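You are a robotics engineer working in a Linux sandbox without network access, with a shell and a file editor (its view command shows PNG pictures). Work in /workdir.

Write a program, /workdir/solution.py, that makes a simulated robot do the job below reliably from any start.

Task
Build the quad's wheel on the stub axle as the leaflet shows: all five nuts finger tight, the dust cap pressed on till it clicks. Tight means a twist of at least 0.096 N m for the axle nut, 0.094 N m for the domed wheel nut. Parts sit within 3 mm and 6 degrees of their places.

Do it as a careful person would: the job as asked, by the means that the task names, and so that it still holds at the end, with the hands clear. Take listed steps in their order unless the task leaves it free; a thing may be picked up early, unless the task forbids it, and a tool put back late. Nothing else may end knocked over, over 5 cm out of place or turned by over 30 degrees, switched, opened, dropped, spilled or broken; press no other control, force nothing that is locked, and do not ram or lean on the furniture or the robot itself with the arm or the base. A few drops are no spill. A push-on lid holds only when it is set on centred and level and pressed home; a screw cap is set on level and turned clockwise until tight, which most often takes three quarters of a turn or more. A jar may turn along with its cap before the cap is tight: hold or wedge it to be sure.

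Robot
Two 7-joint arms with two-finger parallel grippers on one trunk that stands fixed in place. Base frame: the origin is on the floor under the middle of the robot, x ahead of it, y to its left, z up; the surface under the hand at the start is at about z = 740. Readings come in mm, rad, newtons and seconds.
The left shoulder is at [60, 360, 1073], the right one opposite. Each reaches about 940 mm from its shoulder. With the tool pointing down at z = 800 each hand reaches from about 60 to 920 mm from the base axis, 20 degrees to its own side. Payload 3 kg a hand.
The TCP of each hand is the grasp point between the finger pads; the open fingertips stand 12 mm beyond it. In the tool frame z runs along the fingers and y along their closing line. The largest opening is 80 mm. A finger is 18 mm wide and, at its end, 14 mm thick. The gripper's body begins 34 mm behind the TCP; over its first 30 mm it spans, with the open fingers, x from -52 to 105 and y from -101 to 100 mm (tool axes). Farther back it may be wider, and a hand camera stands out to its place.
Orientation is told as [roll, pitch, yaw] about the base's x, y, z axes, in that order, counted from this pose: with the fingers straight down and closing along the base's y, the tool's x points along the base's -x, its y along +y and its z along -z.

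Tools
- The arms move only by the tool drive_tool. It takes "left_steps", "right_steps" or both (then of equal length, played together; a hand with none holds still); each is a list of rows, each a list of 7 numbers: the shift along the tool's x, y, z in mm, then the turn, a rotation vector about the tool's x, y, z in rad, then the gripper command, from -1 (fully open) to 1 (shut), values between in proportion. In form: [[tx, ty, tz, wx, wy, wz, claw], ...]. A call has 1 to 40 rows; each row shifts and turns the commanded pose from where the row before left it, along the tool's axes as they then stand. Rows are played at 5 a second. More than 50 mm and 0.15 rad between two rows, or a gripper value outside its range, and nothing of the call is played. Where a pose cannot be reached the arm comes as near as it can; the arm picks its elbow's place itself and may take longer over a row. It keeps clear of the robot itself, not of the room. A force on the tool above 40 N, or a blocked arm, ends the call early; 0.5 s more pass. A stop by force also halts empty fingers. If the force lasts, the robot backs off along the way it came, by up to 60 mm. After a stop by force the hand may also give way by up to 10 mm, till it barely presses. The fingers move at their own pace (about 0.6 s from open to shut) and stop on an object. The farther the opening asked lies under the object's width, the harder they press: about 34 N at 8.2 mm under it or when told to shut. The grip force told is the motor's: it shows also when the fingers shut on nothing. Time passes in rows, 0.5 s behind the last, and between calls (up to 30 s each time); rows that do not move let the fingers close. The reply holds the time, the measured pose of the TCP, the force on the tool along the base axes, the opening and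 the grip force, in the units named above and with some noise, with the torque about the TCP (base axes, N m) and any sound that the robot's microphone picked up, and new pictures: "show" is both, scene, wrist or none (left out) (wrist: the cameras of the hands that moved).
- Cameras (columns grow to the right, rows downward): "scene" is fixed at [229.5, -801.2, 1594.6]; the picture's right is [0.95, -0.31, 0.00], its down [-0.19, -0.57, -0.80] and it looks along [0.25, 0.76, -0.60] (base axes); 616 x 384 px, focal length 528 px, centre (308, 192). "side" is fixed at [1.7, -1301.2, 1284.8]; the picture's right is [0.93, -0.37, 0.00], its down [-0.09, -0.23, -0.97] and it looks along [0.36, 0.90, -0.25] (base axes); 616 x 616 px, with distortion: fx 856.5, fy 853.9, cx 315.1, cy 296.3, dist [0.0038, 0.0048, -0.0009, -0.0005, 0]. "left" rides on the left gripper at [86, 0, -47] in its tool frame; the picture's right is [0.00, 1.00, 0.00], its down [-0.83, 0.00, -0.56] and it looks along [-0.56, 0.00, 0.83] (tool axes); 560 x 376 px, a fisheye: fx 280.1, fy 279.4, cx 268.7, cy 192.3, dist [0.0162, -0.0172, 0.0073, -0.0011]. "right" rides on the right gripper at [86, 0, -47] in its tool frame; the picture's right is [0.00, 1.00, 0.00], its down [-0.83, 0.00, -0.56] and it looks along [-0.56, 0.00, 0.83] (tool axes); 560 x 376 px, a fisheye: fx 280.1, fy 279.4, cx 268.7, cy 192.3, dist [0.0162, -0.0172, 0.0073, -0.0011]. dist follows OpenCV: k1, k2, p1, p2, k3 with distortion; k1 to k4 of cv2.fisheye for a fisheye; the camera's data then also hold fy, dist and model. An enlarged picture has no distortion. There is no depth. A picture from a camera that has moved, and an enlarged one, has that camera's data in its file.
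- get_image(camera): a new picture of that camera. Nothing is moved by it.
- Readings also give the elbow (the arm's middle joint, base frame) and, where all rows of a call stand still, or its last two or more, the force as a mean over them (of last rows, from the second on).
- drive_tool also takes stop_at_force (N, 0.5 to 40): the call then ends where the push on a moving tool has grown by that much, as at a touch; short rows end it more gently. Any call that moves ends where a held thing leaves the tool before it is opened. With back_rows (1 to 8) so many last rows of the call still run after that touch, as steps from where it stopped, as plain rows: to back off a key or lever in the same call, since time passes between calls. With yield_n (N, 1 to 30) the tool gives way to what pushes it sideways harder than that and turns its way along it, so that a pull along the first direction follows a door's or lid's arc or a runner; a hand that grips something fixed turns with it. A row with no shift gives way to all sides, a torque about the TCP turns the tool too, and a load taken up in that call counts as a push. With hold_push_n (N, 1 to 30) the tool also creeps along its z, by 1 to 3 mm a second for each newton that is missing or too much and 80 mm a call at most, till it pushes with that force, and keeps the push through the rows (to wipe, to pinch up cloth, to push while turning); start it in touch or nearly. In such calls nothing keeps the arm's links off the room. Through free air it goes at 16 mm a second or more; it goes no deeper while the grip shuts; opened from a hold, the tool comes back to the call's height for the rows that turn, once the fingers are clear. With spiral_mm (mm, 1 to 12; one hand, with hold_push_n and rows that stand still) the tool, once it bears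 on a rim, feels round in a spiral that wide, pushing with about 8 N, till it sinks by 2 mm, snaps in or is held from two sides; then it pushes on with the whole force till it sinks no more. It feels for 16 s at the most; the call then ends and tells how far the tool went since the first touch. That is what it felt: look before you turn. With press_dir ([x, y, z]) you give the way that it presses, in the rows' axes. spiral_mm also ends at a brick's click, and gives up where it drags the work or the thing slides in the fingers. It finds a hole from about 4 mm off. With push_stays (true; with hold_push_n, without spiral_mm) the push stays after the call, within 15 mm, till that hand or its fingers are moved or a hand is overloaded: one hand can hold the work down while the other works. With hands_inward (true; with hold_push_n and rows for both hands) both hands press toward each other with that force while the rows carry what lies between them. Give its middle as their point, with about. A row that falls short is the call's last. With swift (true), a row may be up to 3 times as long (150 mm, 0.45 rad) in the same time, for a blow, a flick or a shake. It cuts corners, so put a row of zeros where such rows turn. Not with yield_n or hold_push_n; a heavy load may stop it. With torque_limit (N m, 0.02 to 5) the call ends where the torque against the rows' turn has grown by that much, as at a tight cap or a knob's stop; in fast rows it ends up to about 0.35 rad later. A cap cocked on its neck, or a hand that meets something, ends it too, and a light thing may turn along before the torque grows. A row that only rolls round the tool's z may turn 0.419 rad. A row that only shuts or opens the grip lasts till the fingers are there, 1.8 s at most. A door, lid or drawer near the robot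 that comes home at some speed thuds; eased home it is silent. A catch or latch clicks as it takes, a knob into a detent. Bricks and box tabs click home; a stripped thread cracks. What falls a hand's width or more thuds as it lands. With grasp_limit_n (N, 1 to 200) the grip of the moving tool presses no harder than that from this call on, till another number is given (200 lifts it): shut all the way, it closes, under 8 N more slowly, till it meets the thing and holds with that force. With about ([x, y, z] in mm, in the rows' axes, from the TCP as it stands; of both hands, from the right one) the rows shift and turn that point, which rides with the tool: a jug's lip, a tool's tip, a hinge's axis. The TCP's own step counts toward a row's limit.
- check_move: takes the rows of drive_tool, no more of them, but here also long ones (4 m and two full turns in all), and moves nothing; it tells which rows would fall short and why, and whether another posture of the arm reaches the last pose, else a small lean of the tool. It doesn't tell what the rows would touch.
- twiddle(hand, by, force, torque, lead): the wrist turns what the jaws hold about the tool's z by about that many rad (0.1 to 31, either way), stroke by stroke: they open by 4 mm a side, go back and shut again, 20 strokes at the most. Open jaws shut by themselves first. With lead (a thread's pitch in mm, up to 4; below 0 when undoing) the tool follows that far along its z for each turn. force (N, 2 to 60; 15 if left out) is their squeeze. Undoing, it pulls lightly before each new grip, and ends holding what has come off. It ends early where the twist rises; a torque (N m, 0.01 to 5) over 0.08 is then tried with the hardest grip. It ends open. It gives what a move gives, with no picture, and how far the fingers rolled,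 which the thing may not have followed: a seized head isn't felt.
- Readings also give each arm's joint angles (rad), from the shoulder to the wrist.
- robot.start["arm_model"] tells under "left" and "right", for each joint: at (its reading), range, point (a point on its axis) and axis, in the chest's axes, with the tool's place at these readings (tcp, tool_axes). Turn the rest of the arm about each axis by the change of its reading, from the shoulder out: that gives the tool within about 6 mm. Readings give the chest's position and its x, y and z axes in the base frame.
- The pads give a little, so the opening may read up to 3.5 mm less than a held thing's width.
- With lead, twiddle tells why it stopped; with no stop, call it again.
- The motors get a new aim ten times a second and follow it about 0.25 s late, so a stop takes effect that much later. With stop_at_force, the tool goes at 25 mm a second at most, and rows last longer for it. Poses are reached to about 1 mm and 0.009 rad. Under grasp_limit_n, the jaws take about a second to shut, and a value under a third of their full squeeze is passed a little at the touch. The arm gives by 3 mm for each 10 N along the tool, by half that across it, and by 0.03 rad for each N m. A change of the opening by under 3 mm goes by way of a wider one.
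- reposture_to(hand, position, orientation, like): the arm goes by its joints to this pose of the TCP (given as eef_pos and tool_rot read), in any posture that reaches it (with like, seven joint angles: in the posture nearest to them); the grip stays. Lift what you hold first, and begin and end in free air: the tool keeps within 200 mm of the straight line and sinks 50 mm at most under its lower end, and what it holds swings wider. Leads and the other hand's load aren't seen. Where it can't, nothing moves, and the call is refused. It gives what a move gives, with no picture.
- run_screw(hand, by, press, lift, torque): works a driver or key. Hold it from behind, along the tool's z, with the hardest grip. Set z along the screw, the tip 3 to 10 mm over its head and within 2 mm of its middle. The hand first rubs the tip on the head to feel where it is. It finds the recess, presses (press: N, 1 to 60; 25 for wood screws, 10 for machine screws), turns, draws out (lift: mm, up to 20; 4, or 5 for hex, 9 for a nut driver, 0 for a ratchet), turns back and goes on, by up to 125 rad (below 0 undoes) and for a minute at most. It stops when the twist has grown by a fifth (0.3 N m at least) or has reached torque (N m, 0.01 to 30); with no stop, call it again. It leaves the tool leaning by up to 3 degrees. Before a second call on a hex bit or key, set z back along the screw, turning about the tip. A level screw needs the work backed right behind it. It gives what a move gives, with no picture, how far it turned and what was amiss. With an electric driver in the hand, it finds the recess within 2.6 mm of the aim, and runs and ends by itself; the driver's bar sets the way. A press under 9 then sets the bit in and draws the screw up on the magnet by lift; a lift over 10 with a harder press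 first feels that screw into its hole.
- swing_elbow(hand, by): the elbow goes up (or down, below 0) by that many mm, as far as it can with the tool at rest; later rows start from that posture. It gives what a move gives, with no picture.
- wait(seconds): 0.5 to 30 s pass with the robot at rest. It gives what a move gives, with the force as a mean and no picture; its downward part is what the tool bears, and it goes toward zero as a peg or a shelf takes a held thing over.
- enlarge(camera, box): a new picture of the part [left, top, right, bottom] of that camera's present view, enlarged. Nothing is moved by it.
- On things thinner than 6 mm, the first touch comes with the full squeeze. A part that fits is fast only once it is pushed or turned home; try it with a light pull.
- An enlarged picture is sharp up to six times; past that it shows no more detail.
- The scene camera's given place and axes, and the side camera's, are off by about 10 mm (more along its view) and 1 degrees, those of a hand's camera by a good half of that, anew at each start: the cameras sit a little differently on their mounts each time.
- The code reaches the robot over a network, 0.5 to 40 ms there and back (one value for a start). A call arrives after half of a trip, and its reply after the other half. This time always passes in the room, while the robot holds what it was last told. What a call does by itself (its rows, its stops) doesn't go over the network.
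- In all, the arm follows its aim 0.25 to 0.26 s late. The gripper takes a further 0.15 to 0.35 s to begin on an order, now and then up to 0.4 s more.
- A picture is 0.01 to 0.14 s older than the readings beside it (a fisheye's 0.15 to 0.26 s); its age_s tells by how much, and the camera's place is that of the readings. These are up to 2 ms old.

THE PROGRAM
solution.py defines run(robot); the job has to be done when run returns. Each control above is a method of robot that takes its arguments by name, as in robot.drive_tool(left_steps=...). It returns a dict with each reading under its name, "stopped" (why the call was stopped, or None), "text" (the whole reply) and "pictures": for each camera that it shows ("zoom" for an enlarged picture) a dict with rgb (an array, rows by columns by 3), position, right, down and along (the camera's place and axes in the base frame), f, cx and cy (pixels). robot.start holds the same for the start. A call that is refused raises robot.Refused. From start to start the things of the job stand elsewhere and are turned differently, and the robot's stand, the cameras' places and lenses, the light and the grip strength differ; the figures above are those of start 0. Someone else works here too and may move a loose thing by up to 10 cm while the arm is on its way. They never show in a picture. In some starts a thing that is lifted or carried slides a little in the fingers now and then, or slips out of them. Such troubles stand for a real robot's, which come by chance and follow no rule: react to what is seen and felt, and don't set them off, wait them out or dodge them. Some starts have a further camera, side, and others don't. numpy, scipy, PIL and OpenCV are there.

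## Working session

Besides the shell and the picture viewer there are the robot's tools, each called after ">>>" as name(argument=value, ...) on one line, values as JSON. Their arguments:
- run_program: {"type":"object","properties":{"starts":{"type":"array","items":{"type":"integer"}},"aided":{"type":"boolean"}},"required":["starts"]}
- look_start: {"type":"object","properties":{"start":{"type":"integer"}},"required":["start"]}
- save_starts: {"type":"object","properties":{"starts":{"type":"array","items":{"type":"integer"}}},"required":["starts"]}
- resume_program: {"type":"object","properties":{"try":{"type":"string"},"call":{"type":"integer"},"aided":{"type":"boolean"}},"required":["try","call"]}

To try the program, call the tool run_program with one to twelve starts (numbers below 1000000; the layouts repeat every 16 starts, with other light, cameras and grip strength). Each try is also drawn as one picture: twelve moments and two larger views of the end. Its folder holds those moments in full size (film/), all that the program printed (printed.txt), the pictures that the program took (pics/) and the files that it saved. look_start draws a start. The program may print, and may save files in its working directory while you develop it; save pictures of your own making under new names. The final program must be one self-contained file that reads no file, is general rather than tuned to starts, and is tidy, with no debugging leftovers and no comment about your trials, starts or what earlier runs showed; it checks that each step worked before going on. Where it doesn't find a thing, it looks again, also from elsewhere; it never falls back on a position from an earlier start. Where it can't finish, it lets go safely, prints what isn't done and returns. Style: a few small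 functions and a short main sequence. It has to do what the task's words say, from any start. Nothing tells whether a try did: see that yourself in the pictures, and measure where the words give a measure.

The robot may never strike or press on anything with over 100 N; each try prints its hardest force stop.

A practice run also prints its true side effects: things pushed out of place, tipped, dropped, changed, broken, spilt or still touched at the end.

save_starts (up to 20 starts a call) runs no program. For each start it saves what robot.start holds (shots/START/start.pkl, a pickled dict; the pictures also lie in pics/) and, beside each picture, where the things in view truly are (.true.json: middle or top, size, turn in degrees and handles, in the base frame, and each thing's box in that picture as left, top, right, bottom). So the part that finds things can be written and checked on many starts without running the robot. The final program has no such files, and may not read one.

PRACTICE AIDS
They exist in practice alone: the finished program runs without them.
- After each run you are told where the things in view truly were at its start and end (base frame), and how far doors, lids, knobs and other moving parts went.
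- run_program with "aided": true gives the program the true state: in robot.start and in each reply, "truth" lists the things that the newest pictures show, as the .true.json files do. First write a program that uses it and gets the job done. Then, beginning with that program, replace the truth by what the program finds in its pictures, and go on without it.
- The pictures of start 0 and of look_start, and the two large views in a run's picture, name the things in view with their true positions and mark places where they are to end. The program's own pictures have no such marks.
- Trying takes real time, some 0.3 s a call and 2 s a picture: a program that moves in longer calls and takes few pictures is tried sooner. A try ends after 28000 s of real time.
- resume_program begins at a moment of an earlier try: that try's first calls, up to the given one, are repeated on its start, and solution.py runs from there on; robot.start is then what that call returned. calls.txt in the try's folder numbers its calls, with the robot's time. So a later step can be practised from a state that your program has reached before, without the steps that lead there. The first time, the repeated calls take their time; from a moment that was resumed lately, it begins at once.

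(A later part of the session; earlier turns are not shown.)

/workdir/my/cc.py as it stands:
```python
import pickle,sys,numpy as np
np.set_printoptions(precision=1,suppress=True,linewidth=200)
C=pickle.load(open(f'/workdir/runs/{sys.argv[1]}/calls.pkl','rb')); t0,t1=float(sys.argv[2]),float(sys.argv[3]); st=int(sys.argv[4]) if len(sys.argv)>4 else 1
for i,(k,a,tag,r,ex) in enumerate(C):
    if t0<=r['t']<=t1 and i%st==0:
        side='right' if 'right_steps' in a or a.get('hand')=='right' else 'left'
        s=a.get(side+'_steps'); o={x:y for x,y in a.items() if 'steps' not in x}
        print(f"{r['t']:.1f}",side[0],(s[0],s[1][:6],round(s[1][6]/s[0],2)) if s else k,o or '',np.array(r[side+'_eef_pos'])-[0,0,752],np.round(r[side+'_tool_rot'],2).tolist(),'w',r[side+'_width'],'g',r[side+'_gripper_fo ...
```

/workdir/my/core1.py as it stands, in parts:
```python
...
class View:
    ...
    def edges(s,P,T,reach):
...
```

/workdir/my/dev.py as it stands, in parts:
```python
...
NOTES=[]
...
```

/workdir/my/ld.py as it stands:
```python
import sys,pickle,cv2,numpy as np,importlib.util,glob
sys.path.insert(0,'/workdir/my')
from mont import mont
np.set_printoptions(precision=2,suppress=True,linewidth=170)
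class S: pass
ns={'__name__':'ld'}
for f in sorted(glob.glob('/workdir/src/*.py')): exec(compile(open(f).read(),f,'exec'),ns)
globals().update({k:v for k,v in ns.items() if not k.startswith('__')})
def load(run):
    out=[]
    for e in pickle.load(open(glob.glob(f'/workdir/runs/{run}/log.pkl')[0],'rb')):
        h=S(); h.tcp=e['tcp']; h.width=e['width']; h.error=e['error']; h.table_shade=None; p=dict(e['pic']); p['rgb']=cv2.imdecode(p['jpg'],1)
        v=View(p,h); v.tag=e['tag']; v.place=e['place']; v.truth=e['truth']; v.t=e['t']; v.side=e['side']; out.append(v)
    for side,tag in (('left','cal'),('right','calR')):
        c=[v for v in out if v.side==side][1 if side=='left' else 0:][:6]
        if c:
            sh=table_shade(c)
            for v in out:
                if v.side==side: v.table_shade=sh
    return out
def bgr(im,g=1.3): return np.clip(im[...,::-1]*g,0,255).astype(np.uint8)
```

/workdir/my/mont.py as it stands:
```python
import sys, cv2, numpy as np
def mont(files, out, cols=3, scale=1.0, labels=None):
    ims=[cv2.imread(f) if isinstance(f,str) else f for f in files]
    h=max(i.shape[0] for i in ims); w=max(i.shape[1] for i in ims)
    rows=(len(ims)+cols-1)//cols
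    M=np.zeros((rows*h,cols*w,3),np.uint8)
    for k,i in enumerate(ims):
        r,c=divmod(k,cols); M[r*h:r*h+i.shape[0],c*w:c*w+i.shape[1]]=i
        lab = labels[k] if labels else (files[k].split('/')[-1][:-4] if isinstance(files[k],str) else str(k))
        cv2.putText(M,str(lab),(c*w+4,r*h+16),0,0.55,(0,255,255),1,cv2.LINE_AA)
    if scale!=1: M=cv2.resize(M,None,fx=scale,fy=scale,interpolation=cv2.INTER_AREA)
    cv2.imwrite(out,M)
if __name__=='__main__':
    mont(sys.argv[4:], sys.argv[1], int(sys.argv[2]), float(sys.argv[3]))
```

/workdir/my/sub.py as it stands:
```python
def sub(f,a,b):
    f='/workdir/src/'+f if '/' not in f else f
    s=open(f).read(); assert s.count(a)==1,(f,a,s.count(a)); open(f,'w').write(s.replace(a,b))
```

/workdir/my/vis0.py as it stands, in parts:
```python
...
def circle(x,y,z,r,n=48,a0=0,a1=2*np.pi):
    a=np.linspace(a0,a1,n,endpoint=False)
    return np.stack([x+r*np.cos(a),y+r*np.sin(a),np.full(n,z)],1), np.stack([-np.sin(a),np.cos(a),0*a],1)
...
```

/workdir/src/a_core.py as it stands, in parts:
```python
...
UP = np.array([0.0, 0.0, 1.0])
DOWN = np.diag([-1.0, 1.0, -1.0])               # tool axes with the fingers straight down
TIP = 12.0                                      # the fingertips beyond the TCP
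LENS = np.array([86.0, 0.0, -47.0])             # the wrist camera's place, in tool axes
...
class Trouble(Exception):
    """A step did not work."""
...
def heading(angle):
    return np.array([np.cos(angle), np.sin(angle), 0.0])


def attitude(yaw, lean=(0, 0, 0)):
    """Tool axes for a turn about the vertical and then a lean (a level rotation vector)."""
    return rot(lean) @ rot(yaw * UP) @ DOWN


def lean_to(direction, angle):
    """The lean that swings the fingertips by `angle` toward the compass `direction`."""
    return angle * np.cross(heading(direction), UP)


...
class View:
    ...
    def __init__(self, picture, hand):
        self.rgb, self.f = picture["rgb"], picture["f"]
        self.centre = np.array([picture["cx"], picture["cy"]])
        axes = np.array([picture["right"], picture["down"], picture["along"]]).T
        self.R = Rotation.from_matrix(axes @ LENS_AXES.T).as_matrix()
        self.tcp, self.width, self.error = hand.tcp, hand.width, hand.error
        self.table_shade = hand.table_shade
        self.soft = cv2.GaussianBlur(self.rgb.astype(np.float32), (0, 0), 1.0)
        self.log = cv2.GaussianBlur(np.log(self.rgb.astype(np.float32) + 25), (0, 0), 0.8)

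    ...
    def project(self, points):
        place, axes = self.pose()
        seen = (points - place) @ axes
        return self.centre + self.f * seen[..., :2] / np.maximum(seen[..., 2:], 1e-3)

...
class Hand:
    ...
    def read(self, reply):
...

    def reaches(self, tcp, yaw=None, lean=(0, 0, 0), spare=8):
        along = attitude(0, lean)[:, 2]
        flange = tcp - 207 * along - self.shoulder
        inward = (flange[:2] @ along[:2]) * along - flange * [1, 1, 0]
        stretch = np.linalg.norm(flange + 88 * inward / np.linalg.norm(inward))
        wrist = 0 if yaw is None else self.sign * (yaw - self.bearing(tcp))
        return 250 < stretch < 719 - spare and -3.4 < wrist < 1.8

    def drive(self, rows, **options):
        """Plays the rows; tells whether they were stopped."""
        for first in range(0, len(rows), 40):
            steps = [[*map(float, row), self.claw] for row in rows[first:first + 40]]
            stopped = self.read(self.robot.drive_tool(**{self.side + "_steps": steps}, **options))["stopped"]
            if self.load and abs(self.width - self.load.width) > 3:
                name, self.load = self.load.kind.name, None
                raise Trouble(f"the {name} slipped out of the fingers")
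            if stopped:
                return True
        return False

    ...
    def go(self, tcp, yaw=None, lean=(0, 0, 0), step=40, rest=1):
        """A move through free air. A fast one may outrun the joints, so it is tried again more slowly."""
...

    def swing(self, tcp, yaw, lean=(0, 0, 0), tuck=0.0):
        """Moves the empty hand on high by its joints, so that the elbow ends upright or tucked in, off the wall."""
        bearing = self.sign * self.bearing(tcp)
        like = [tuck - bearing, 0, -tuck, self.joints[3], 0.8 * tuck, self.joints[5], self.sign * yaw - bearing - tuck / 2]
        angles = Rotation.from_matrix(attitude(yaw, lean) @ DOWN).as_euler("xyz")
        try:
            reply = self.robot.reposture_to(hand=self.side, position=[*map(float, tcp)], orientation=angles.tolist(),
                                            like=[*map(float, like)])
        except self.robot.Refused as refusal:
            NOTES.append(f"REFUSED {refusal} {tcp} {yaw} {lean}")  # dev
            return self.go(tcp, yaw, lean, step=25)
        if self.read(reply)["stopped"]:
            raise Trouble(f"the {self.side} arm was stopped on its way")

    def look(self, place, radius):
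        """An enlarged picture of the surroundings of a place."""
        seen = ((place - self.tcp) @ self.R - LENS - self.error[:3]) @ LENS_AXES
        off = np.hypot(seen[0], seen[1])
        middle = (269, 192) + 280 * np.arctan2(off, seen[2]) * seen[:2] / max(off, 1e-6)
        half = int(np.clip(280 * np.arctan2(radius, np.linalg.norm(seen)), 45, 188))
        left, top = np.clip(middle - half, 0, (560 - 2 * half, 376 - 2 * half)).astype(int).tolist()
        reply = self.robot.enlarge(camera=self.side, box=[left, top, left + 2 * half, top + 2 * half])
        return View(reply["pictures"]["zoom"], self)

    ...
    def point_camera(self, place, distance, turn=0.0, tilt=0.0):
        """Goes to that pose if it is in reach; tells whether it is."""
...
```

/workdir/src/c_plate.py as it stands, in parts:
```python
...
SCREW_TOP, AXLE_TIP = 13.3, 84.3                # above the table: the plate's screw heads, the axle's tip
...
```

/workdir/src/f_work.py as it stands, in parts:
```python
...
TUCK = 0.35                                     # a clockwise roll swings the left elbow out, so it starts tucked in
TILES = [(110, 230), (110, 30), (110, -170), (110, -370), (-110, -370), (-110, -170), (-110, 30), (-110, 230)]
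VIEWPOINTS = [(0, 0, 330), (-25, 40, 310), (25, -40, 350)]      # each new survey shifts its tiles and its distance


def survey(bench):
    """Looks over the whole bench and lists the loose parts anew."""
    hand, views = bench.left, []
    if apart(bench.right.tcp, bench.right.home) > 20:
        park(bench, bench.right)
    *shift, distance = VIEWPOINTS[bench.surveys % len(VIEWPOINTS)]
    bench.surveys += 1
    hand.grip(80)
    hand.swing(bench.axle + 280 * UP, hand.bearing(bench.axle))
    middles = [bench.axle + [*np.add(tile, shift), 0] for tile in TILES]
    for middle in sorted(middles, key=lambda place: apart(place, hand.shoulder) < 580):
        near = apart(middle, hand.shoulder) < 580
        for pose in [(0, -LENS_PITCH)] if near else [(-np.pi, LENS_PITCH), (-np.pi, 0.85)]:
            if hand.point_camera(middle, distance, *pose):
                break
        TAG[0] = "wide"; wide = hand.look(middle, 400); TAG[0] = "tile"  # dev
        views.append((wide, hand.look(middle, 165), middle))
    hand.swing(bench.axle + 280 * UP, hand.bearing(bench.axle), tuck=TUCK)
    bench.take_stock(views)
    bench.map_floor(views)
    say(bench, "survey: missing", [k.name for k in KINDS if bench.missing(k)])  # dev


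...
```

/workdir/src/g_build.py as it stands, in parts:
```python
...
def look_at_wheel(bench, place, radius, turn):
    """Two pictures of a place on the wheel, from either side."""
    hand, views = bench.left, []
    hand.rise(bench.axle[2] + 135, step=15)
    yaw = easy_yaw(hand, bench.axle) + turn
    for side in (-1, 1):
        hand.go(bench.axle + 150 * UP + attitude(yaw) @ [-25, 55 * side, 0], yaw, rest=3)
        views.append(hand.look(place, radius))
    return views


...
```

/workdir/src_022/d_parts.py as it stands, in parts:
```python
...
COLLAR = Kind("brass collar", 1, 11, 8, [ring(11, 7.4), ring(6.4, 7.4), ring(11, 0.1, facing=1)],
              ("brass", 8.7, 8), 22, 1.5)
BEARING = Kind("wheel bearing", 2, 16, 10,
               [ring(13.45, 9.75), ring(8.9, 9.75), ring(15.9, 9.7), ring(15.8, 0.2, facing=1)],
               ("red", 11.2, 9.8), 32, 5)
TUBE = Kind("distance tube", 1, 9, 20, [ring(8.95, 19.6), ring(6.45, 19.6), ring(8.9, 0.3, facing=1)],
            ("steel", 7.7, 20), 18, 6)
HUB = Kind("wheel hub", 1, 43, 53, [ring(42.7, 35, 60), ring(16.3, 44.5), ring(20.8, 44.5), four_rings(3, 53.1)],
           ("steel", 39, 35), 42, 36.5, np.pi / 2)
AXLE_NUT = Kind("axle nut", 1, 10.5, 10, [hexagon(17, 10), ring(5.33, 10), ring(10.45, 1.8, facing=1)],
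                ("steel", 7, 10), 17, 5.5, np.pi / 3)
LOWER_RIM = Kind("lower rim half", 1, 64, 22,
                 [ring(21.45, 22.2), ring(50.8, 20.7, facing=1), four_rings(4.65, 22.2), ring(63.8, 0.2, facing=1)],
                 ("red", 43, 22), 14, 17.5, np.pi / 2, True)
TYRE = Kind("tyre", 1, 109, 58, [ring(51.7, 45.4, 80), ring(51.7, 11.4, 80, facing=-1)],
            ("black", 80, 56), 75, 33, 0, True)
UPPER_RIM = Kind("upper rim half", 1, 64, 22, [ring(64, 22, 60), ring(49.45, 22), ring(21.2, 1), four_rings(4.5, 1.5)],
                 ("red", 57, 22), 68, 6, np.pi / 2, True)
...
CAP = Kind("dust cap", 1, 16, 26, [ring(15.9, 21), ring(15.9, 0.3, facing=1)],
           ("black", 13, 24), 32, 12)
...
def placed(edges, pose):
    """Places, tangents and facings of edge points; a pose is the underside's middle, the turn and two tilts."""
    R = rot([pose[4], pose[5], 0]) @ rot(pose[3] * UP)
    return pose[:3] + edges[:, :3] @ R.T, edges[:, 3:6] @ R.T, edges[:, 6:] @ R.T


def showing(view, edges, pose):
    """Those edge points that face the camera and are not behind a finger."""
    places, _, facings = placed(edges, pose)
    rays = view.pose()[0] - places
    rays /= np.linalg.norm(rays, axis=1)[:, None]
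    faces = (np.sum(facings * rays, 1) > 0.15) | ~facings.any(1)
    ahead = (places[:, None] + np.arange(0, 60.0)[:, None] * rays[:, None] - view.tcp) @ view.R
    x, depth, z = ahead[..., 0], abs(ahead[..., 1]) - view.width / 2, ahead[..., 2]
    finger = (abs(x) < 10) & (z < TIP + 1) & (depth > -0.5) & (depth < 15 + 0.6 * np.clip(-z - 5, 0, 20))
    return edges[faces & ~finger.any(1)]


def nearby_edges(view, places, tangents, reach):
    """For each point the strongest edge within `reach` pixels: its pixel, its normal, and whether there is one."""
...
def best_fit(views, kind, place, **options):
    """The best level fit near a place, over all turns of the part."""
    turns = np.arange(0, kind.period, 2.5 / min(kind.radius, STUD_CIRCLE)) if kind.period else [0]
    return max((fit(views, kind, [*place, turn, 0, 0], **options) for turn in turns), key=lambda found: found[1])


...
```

View /workdir/runs/024_start12/film.png

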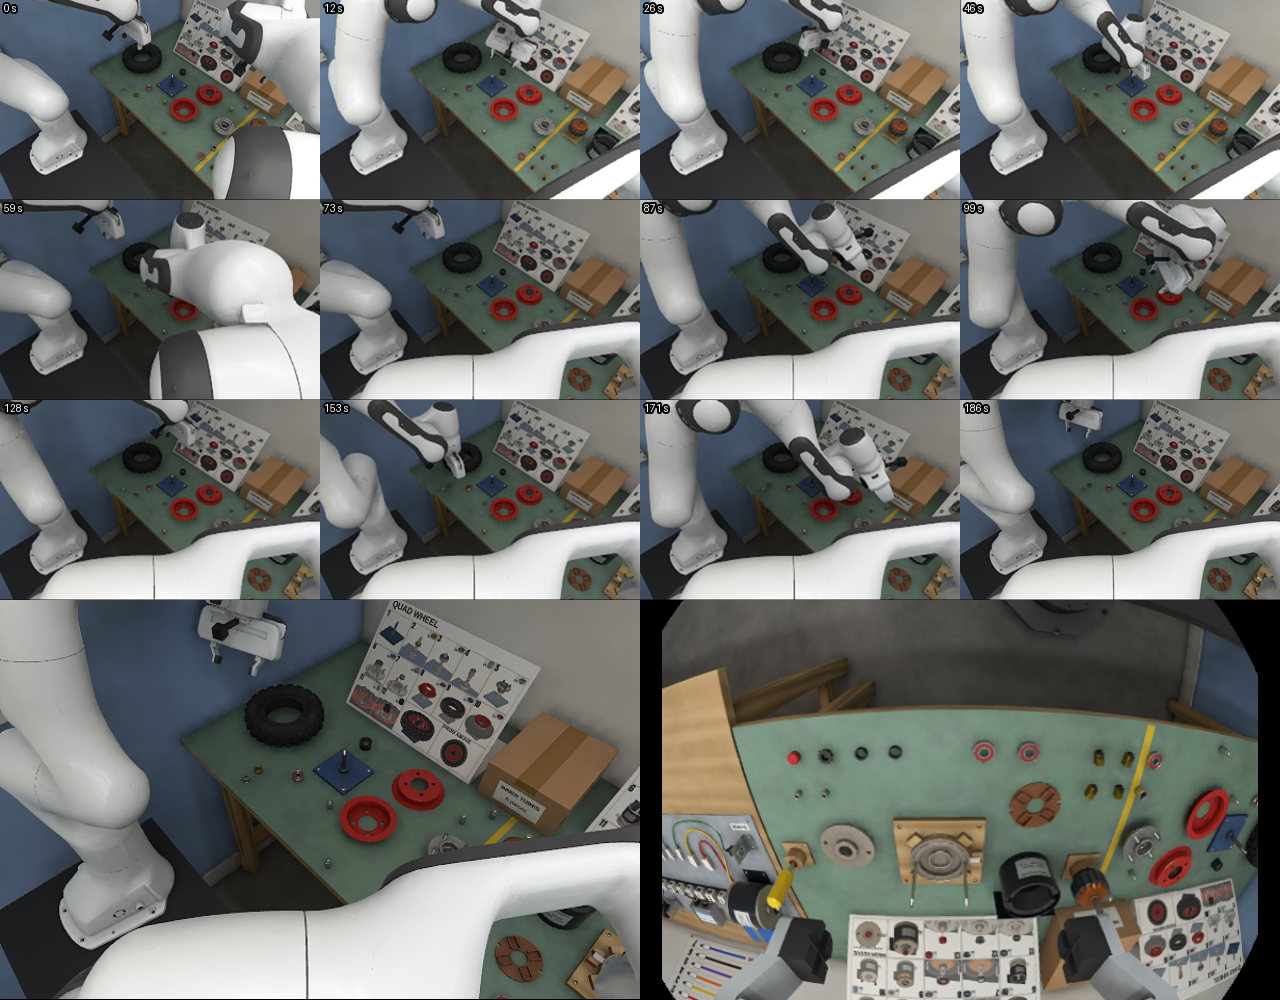

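```bash
cd /workdir; cat > my/el.py <<'E'
import pickle,sys,numpy as np
np.set_printoptions(precision=2,suppress=True,linewidth=200)
C=pickle.load(open(f'/workdir/runs/{sys.argv[1]}/calls.pkl','rb')); t0,t1=float(sys.argv[2]),float(sys.argv[3])
last=None
for k,a,tag,r,ex in C:
    if t0<=r['t']<=t1:
        side='right' if 'right_steps' in a or a.get('hand')=='right' else 'left'
        if last is not None and np.abs(np.subtract(r[side+'_joint angles'],last)).max()<0.08 and not r['stopped']: continue
        last=r[side+'_joint angles']
        print(f"{r['t']:.0f}",side[0],k[:4],np.round(r[side+'_eef_pos']).astype(int),'q',np.array(r[side+'_joint angles']),'el',np.round(r[side+'_elbow']).astype(int)[:2],np.array(a.get('like',[]))[[0,2,6]] if 'like' in a else '',ex[:40])
E
python3 my/el.py 024_start9 70 182;  python3 my/cc.py 024_start1 140 149 | cut -c1-220
```

```text
70 l driv [ 360  420 1090] q [-1.01 -1.03  0.66  2.69  0.56  1.41 -0.73] el [-25 132]  
74 l repo [ 738  245 1020] q [ 0.21  0.48 -0.05  1.54  0.02  1.13 -0.02] el [271 318] [ 0.17 -0.    0.  ] 
78 l repo [804 469 983] q [-0.62  0.58  0.5   1.77 -0.69  0.3  -2.67] el [274 463] [-0.15 -0.   -3.14] 
81 l repo [804 280 982] q [ 0.04  0.5   0.07  1.83 -0.11  0.21 -3.06] el [280 347] [ 0.11 -0.   -3.14] 
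83 l repo [806  90 983] q [ 0.21  0.64  0.15  1.61 -0.22  0.3  -3.  ] el [305 296] [ 0.35 -0.   -3.14] 
87 l repo [ 810 -101  983] q [ 0.49  0.97  0.11  1.02 -0.13  0.56 -3.08] el [329 210] [ 0.55 -0.   -3.14] 
91 l repo [594 -96 983] q [ 0.22  0.44  0.46  1.98 -0.66  0.2  -2.65] el [248 281] [ 0.71 -0.   -3.14] 
93 l repo [588  95 982] q [ 0.1   0.13  0.31  2.42 -0.35 -0.   -2.86] el [177 323] [ 0.46 -0.   -3.14] 
99 l repo [672 268 983] q [ 0.16  0.74 -0.02  1.17  0.01  1.84 -0.01] el [333 319] [ 0.15 -0.    0.  ] 
102 l repo [672 485 982] q [-0.2   0.76 -0.01  1.13  0.01  1.85 -0.01] el [332 417] [-0.2 -0.   0. ] 
105 l repo [ 738  245 1020] q [ 0.62  0.54 -0.56  1.53  0.3   1.16 -0.17] el [267 268] [ 0.52 -0.35 -0.17] 
130 l repo [738 244 915] q [ 0.17  0.59 -0.    1.63  0.    0.93 -0.04] el [302 320] [ 0.51 -0.34 -0.22] 
132 l driv [891 254 915] q [ 0.12  0.94  0.    1.14  0.03  0.67 -0.07] el [362 322]  
134 l driv [892 252 817] q [ 0.12  1.13  0.01  1.07  0.03  0.56 -0.07] el [379 318]  
136 l driv [892 252 771] q [ 0.12  1.24  0.01  0.99  0.03  0.53 -0.07] el [385 318]  
145 l driv [892 252 861] q [ 0.13  1.04  0.    1.11  0.02  0.61 -0.06] el [371 321]  
149 l driv [569 166 862] q [ 0.29  0.3   0.07  2.48 -0.02 -0.01 -0.04] el [224 306]  
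152 l driv [569 164 774] q [ 0.33  0.56  0.03  2.4  -0.03 -0.2  -0.04] el [284 281]  
156 l driv [570 165 756] q [ 0.31  0.62  0.04  2.38 -0.03 -0.23 -0.04] el [296 281]  stopped in row 8 (left hand): the force 
158 l driv [570 165 786] q [ 0.31  0.53  0.04  2.42 -0.03 -0.18 -0.04] el [280 287]  
160 l driv [570 165 915] q [ 0.21  0.16  0.15  2.48  0.01  0.12 -0.06] el [188 320]  
163 l driv [738 245 917] q [ 0.14  0.59  0.03  1.62 -0.02  0.93 -0.03] el [301 321]  
164 l repo [738 245 915] q [ 0.17  0.59 -0.    1.63 -0.    0.92 -0.23] el [299 318] [ 0.48 -0.32 -0.38] 
165 l driv [570 165 916] q [ 0.28  0.21  0.09  2.23 -0.03  0.69 -0.21] el [198 312]  
168 l driv [570 165 813] q [ 0.29  0.44  0.07  2.23 -0.07  0.48 -0.18] el [260 296]  
171 l driv [571 165 768] q [ 0.29  0.55  0.06  2.2  -0.08  0.39 -0.17] el [288 288]  
180 l driv [570 165 858] q [ 0.28  0.34  0.09  2.24 -0.06  0.57 -0.19] el [233 306]  
140.4 l (2, [-0.09, -0.08, -0.33, -0.0, -0.01, -0.0], 0.15)  [385.2 250.4   1.3] [-0.0, -0.0, -0.61] w 34.2 g 0.0 F [0.5, 0.0, -0.4] T 0.0 
141.7 l (2, [0.0, 0.0, 0.0, 0.0, 0.0, 0.0], 1.0)  [385.2 250.4   1.3] [-0.0, -0.0, -0.61] w 20.3 g 30.0 F [0.8, 0.2, -0.3] T 0.01 
142.6 l (2, [-0.05, -0.02, -10.0, 0.0, -0.0, -0.0], 1.0)  [385.1 250.2  11.5] [-0.0, -0.0, -0.61] w 20.3 g 29.5 F [-0.1, -0.3, -0.8] T 0.01 
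143.9 l (4, [-0.38, -0.38, -95.0, -0.0, 0.0, 0.0], 1.0)  [384.5 249.5 108.2] [-0.0, -0.0, -0.61] w 20.1 g 29.7 F [0.4, 0.9, 0.4] T -0.03 
144.6 l (1, [0.0, 0.0, 0.0, -0.0, 0.0, 0.0], 1.0)  [384.8 249.4 108. ] [-0.0, -0.0, -0.61] w 19.9 g 29.8 F [-0.6, -0.3, 0.3] T 0.0 
146.4 l (6, [-130.78, 79.32, 1.8, -0.0, 0.0, -0.09], 1.0)  [540.  245.5 105.9] [0.0, 0.0, -0.52] w 19.9 g 0.0 F [-0.3, 0.6, 0.4] T 0.04 
147.5 l (3, [1.81, -1.35, -0.4, 0.0, -0.0, -0.0], 1.0)  [536.  245.4 105.8] [0.0, -0.0, -0.52] w 0.1 g 22.5 F [-0.2, 0.2, 0.0] T 0.0 stopped in row 3 (left hand): the held thing left the tool; the commanded pose is now t
148.9 l (4, [-0.17, 0.11, -57.2, -0.0, -0.0, -0.0], 1.0)  [536.  246.9 162.4] [0.0, -0.0, -0.52] w 0.1 g 22.5 F [-0.2, -0.2, -0.6] T 0.01 
```

```bash
cd /workdir; cat > my/ov.py <<'E'
from ld import *
def overlay(v,kind,pose,reach=0.3,size=420,half=None):
    im=bgr(v.rgb).copy(); E=showing(v,np.vstack(kind.edges),pose); P,T,_=placed(E,pose)
    span=max(1.5,round(reach*v.f/np.linalg.norm(pose[:3]-v.pose()[0])))
    px,n,ok=nearby_edges(v,P,T,span); q=v.project(P)
    c=v.project(pose[:3]+kind.height/2*UP); h=int((half or kind.radius+10)*v.f/np.linalg.norm(pose[:3]-v.pose()[0])); s=size/(2*h)
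    M=np.array([[s,0,size/2-s*c[0]],[0,s,size/2-s*c[1]]]); im=cv2.warpAffine(im,M,(size,size),flags=cv2.INTER_CUBIC)
    for p,o in zip(q,ok): cv2.circle(im,tuple(np.round((p-c)*s+size/2).astype(int).tolist()),1,(0,255,0) if o else (0,0,255),-1)
    return im
E
python3 - <<'E'
import sys; sys.path.insert(0,'/workdir/my')
from ov import *
ims=[]
V=[v for v in load('024_start6') if v.tag.startswith('wheel')]
pose,sh=best_fit(V,COLLAR,np.array([738.06,295.1,759.9]),free=(0,1,2,3)); print(pose,sh)
ims+=[overlay(v,COLLAR,pose) for v in V]
V=[v for v in load('022_start2') if v.tag=='wheel 38'][:2]
pose,sh=best_fit(V,BEARING,np.array([637.9,245.1,768]),free=(0,1,2,3)); print(pose,sh)
ims+=[overlay(V[0],BEARING,pose)]
V=[v for v in load('022_start2') if v.tag=='wheel 58'][:2]
pose,sh=best_fit(V,TUBE,np.array([637.9,245.1,778]),free=(0,1,2,3)); print(pose,sh)
ims+=[overlay(V[0],TUBE,pose)]
mont(ims,'/workdir/my/m1.png',4,0.8)
E
```

```text
[738.25 295.1  759.59   0.     0.     0.  ] 0.5775401069518716
[638.12 244.89 766.72   0.     0.     0.  ] 0.7368421052631579
[638.21 244.66 776.83   0.     0.     0.  ] 0.6894736842105263
```

View /workdir/my/m1.png

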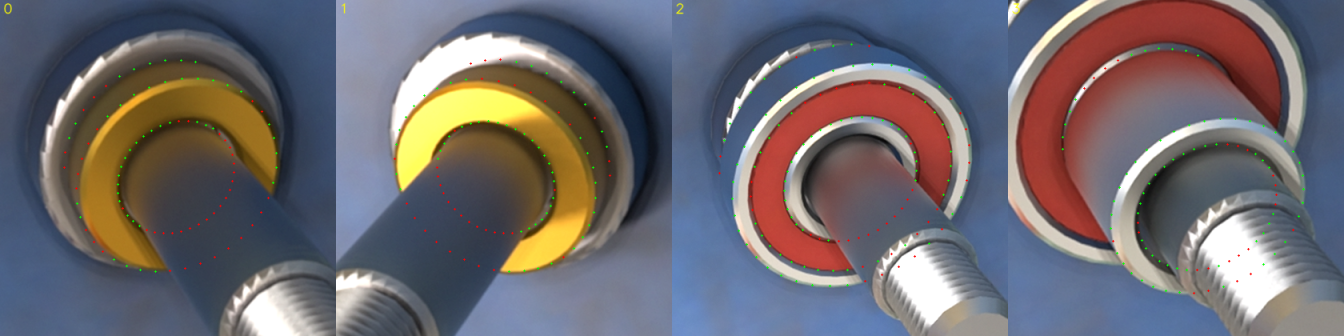

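```bash
cd /workdir; python3 - <<'E'
import sys; sys.path.insert(0,'my')
from sub import sub
s=open('src/a_core.py').read(); i=s.index("    def reaches("); j=s.index("    def drive(")
s=s[:i]+'''    def wrist(self, tcp, lean):
        """The wrist joint's place from the shoulder."""
        along = attitude(0, lean)[:, 2]
        flange = tcp - 207 * along - self.shoulder
        inward = (flange[:2] @ along[:2]) * along - flange * [1, 1, 0]
        return flange + 88 * inward / np.linalg.norm(inward)

    def reaches(self, tcp, yaw=None, lean=(0, 0, 0), spare=8):
        roll = 0 if yaw is None else self.sign * (yaw - self.bearing(tcp))
        return 250 < np.linalg.norm(self.wrist(tcp, lean)) < UPPER_ARM + FOREARM - spare and -3.4 < roll < 1.8

    def posture(self, tcp, yaw, lean, tuck):
        """Joint angles for a pose, with the elbow upright or tucked in by `tuck`."""
        wrist, bearing = self.wrist(tcp, lean), self.bearing(tcp)
        bend = np.arccos(min(1, (wrist @ wrist - UPPER_ARM ** 2 - FOREARM ** 2) / (2 * UPPER_ARM * FOREARM)))
        upper = np.arctan2(wrist @ heading(bearing), wrist[2]) - np.angle(UPPER_ARM + FOREARM * np.exp(1j * bend))
        last = np.pi - np.dot(lean, lean_to(bearing, 1)) - upper - bend - 0.212
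        upright = [-self.sign * bearing, upper - 0.255, 0, bend + 0.467, 0, last, self.sign * (yaw - bearing)]
        return upright + tuck * np.array([1, 0, -1, 0, 0.7, 0, -0.5])

'''+s[j:]
i=s.index("    def swing("); j=s.index("    def look(")
s=s[:i]+'''    def swing(self, tcp, yaw, lean=(0, 0, 0), tuck=0.0):
        """Moves the empty hand on high by its joints, which keeps the elbow from straying toward the wall."""
        angles = Rotation.from_matrix(attitude(yaw, lean) @ DOWN).as_euler("xyz")
        try:
            reply = self.robot.reposture_to(hand=self.side, position=tcp.tolist(), orientation=angles.tolist(),
                                            like=self.posture(tcp, yaw, lean, tuck).tolist())
        except self.robot.Refused as refusal:
            NOTES.append(f"REFUSED {refusal} {tcp} {yaw} {lean}")  # dev
            return self.go(tcp, yaw, lean, step=25)
        if self.read(reply)["stopped"]:
            raise Trouble(f"the {self.side} arm was stopped on its way")

'''+s[j:]
open('src/a_core.py','w').write(s)
sub('a_core.py',"TIP = 12.0 ","UPPER_ARM, FOREARM = 326.6, 392.8\nTIP = 12.0 ")
sub('a_core.py',"        self.table_shade = hand.table_shade\n        self.soft","        self.table_shade, self.axle = hand.table_shade, None    # the axle is noted where it can hide a part\n        self.soft")
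sub('d_parts.py','''    ahead = (places[:, None] + np.arange(0, 60.0)[:, None] * rays[:, None] - view.tcp) @ view.R
    x, depth, z = ahead[..., 0], abs(ahead[..., 1]) - view.width / 2, ahead[..., 2]
    finger = (abs(x) < 10) & (z < TIP + 1) & (depth > -0.5) & (depth < 15 + 0.6 * np.clip(-z - 5, 0, 20))
    return edges[faces & ~finger.any(1)]
''','''    sight = places[:, None] + np.arange(0, 60.0)[:, None] * rays[:, None]
    x, y, z = np.moveaxis((sight - view.tcp) @ view.R, -1, 0)
    depth = abs(y) - view.width / 2
    hidden = (abs(x) < 10) & (z < TIP + 1) & (depth > -0.5) & (depth < 15 + 0.6 * np.clip(-z - 5, 0, 20))
    if view.axle is not None:
        x, y, z = np.moveaxis(sight - view.axle, -1, 0)
        hidden |= (np.hypot(x, y) < 5.2) & (z < AXLE_TIP)
    return edges[faces & ~hidden.any(1)]
''')
sub('d_parts.py',"are not behind a finger.","are not behind a finger or the axle.")
sub('g_build.py','''        views.append(hand.look(place, radius))
''','''        views.append(hand.look(place, radius))
        views[-1].axle = bench.axle
''')
sub('f_work.py','''TILES = [(110, 230), (110, 30), (110, -170), (110, -370), (-110, -370), (-110, -170), (-110, 30), (-110, 230)]
VIEWPOINTS = [(0, 0, 330), (-25, 40, 310), (25, -40, 350)]      # each new survey shifts its tiles and its distance''',
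'''TILES = [(110, 230), (110, 30), (110, -170), (110, -370), (-110, -370), (-110, -170), (-110, 30), (-110, 230)]
VIEWPOINTS = [(0, 0, 330), (-25, 40, 310), (25, -40, 350)]      # each new survey shifts its tiles and its distance
WALL_SIDE = 195                                 # how far left of the axle the camera may aim, to stay off the wall''')
sub('f_work.py',"if hand.point_camera(middle, distance, *pose):","if hand.point_camera(np.minimum(middle, bench.axle + [999, WALL_SIDE, 0]), distance, *pose):")
E
sh mk.sh; cat > my/iz2.py <<'E'
from ld import *
import re
def axle_of(run):
    L=[l for l in open(f'/workdir/runs/{run}/notes.txt') if l.startswith('CAL left')][-1]
    return np.array([float(x) for x in re.findall(r'-?\d+\.?\d*',L.split('[')[1].split(']')[0])][8:11])
for run in sys.argv[1:]:
    V=[v for v in load(run) if v.tag.startswith('wheel')]; ax=axle_of(run)
    for a,b in zip(V[::2],V[1::2]):
        a.axle=b.axle=ax
        out=[]
        for k,z in ((COLLAR,20),(BEARING,28),(TUBE,38),(HUB,28),(BEARING,58),(AXLE_NUT,68.5),(LOWER_RIM,43),(TYRE,36),(UPPER_RIM,65),(CAP,69)):
            p,s=best_fit([a,b],k,ax+z*UP,free=(0,1,2,3)); out.append(f"{k.name[-6:]} {s:.2f}/{p[2]-ax[2]-z:+.1f}")
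        print(run[:3],a.tag,'|',' '.join(out))
E
python3 my/iz2.py 024_start6 018_start0 | cut -c1-220
```

```text
024 wheel brass collar | collar 0.77/-0.1 earing 0.30/-4.2 e tube 0.22/-2.1 el hub 0.05/-0.6 earing 0.05/+1.2 le nut 0.26/-1.1 m half 0.07/-1.5 tyre 0.00/+0.0 m half 0.04/+0.4 st cap 0.07/-1.2
```

>>> run_program(starts=[1,12,8,3], aided=true)

```text
start 1: the program ran to its end; ended at 2428 s after 1923 calls; force stops 2, the hardest at 41 N; side effects: none; picture: runs/025_start1/film.png
truly, at the start (base frame, mm): 
truly, at the end (base frame, mm): brass collar middle [538.0, 245.0, 764.0], turned -158.0 degrees; distance tube middle [538.0, 245.0, 788.0], turned -19.0 degrees; wheel bearing middle [538.0, 245.0, 773.0], turned -49.0 degrees; wheel bearing middle [538.0, 245.0, 803.0], turned 27.0 degrees; wheel hub middle [539.0, 245.0, 794.0], turned 177.0 degrees; red rim half middle [537.0, 245.0, 794.0], turned -92.0 degrees; red rim half middle [539.0, 245.0, 817.0], turned -96.0 degrees; knobbly tyre middle [538.0, 245.0, 805.0], turned -15.0 degrees; axle nut middle [538.0, 245.0, 813.0], turned 62.0 degrees; domed wheel nut middle [514.0, 223.0, 822.0], turned -72.0 degrees; domed wheel nut middle [561.0, 221.0, 822.0], turned -179.0 degrees; domed wheel nut middle [563.0, 267.0, 822.0], turned -65.0 degrees; domed wheel nut middle [516.0, 270.0, 822.0], turned 45.0 degrees; black dust cap middle [539.0, 245.0, 821.0], turned -70.0 degrees; motor bearing middle [358.0, -397.0, 745.0], turned -90.0 degrees; motor bearing middle [358.0, -332.0, 745.0], turned -90.0 degrees
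t 2428.4

start 12: the program ran to its end; ended at 1958 s after 1506 calls; force stops 0; side effects: none; picture: runs/025_start12/film.png
truly, at the start (base frame, mm): 
truly, at the end (base frame, mm): brass collar middle [588.0, 295.0, 764.0], turned 122.0 degrees; distance tube middle [588.0, 295.0, 788.0], turned -45.0 degrees; wheel bearing middle [588.0, 295.0, 803.0], turned -25.0 degrees; wheel bearing middle [588.0, 295.0, 773.0], turned 131.0 degrees; wheel hub middle [588.0, 295.0, 794.0], turned -175.0 degrees; red rim half middle [588.0, 295.0, 794.0], turned -87.0 degrees; red rim half middle [589.0, 295.0, 817.0], turned -84.0 degrees; knobbly tyre middle [588.0, 295.0, 805.0], turned -170.0 degrees; axle nut middle [588.0, 295.0, 813.0], turned -51.0 degrees; domed wheel nut middle [614.0, 274.0, 822.0], turned -57.0 degrees; domed wheel nut middle [567.0, 270.0, 822.0], turned -106.0 degrees; domed wheel nut middle [563.0, 316.0, 822.0], turned 80.0 degrees; domed wheel nut middle [610.0, 320.0, 822.0], turned -94.0 degrees; black dust cap middle [589.0, 295.0, 821.0], turned -12.0 degrees; motor bearing middle [408.0, -347.0, 745.0], turned -90.0 degrees; black spacer middle [408.0, -472.0, 744.0], turned -90.0 degrees
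t 1958.1

start 8: the program ran to its end; ended at 596 s after 401 calls; force stops 0; side effects: none; picture: runs/025_start8/film.png
truly, at the start (base frame, mm): brass collar middle [632.0, -51.0, 744.0], turned -155.0 degrees; distance tube middle [891.0, 300.0, 750.0], turned 119.0 degrees; wheel bearing middle [899.0, 176.0, 745.0], turned -129.0 degrees; wheel bearing middle [686.0, -104.0, 745.0], turned -117.0 degrees; wheel hub middle [818.0, -66.0, 766.0], turned -11.0 degrees; red rim half middle [843.0, 65.0, 751.0], turned -90.0 degrees; red rim half middle [685.0, 49.0, 751.0], turned -86.0 degrees; knobbly tyre middle [698.0, 463.0, 769.0], turned 67.0 degrees; axle nut middle [662.0, 184.0, 745.0], turned 22.0 degrees; domed wheel nut middle [541.0, 33.0, 754.0], turned -133.0 degrees; domed wheel nut middle [673.0, -42.0, 754.0], turned -169.0 degrees; domed wheel nut middle [558.0, 116.0, 754.0], turned 167.0 degrees; domed wheel nut middle [618.0, 170.0, 754.0], turned 2.0 degrees; black dust cap middle [606.0, 226.0, 753.0], turned 109.0 degrees; copper-wound armature middle [798.0, -187.0, 809.0], turned -90.0 degrees; brass brush holder middle [621.0, -162.0, 747.0], turned 5.0 degrees
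truly, at the end (base frame, mm): brass collar middle [738.0, 245.0, 764.0], turned -131.0 degrees; distance tube middle [738.0, 245.0, 788.0], turned 115.0 degrees; wheel bearing middle [615.0, 309.0, 745.0], turned -121.0 degrees; wheel bearing middle [738.0, 245.0, 773.0], turned -90.0 degrees; wheel hub middle [818.0, -66.0, 766.0], turned -11.0 degrees; red rim half middle [843.0, 65.0, 751.0], turned -90.0 degrees; red rim half middle [685.0, 49.0, 751.0], turned -86.0 degrees; knobbly tyre middle [698.0, 463.0, 769.0], turned 67.0 degrees; axle nut middle [662.0, 184.0, 745.0], turned 22.0 degrees; domed wheel nut middle [541.0, 33.0, 754.0], turned -133.0 degrees; domed wheel nut middle [673.0, -42.0, 754.0], turned -169.0 degrees; domed wheel nut middle [558.0, 116.0, 754.0], turned 167.0 degrees; domed wheel nut middle [618.0, 170.0, 754.0], turned 2.0 degrees; black dust cap middle [579.0, -25.0, 753.0], turned 86.0 degrees; motor bearing middle [558.0, -397.0, 745.0], turned -90.0 degrees; motor bearing middle [558.0, -332.0, 745.0], turned -90.0 degrees
Stopped: there is no free spot for the lower rim half. Not fitted: 1 tyre, 1 lower rim half, 1 upper rim half, 1 wheel hub, 1 wheel bearing, 1 dust cap, 1 axle nut, 4 domed nut
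t 595.8

start 3: the program ran to its end; ended at 2995 s after 2403 calls; force stops 9, the hardest at 52 N; side effects: none; picture: runs/025_start3/film.png
truly, at the start (base frame, mm): brass collar middle [536.0, 207.0, 744.0], turned 136.0 degrees; distance tube middle [527.0, 268.0, 750.0], turned 161.0 degrees; wheel bearing middle [513.0, 410.0, 745.0], turned -174.0 degrees; wheel bearing middle [578.0, -157.0, 745.0], turned -164.0 degrees; wheel hub middle [803.0, -133.0, 766.0], turned 176.0 degrees; red rim half middle [826.0, 77.0, 751.0], turned -100.0 degrees; red rim half middle [659.0, -37.0, 751.0], turned -96.0 degrees; knobbly tyre middle [736.0, 382.0, 769.0], turned 157.0 degrees; axle nut middle [569.0, 396.0, 745.0], turned 100.0 degrees; domed wheel nut middle [495.0, 42.0, 754.0], turned 151.0 degrees; domed wheel nut middle [511.0, 125.0, 754.0], turned -87.0 degrees; domed wheel nut middle [577.0, 150.0, 754.0], turned -106.0 degrees; domed wheel nut middle [707.0, -154.0, 754.0], turned -157.0 degrees; black dust cap middle [702.0, 77.0, 753.0], turned 89.0 degrees; copper-wound armature middle [748.0, -237.0, 809.0], turned -90.0 degrees; brass brush holder middle [571.0, -266.0, 747.0], turned -20.0 degrees
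truly, at the end (base frame, mm): brass collar middle [688.0, 195.0, 764.0], turned 120.0 degrees; distance tube middle [688.0, 195.0, 788.0], turned 153.0 degrees; wheel bearing middle [688.0, 195.0, 773.0], turned 168.0 degrees; wheel bearing middle [688.0, 195.0, 803.0], turned -133.0 degrees; wheel hub middle [687.0, 194.0, 794.0], turned -133.0 degrees; red rim half middle [687.0, 193.0, 794.0], turned -135.0 degrees; red rim half middle [687.0, 194.0, 817.0], turned -46.0 degrees; knobbly tyre middle [687.0, 195.0, 805.0], turned 135.0 degrees; axle nut middle [688.0, 195.0, 814.0], turned 22.0 degrees; domed wheel nut middle [720.0, 195.0, 822.0], turned -116.0 degrees; domed wheel nut middle [654.0, 193.0, 822.0], turned 4.0 degrees; domed wheel nut middle [561.0, 165.0, 746.0], turned -148.0 degrees; domed wheel nut middle [686.0, 227.0, 822.0], turned -5.0 degrees; black dust cap middle [573.0, 60.0, 753.0], turned 82.0 degrees; motor bearing middle [508.0, -382.0, 745.0], turned -90.0 degrees; motor bearing middle [508.0, -447.0, 745.0], turned -90.0 degrees
Stopped: the domed nut is not to be seen on the wheel. Not fitted: 1 dust cap, 1 domed nut
t 2995.2
```

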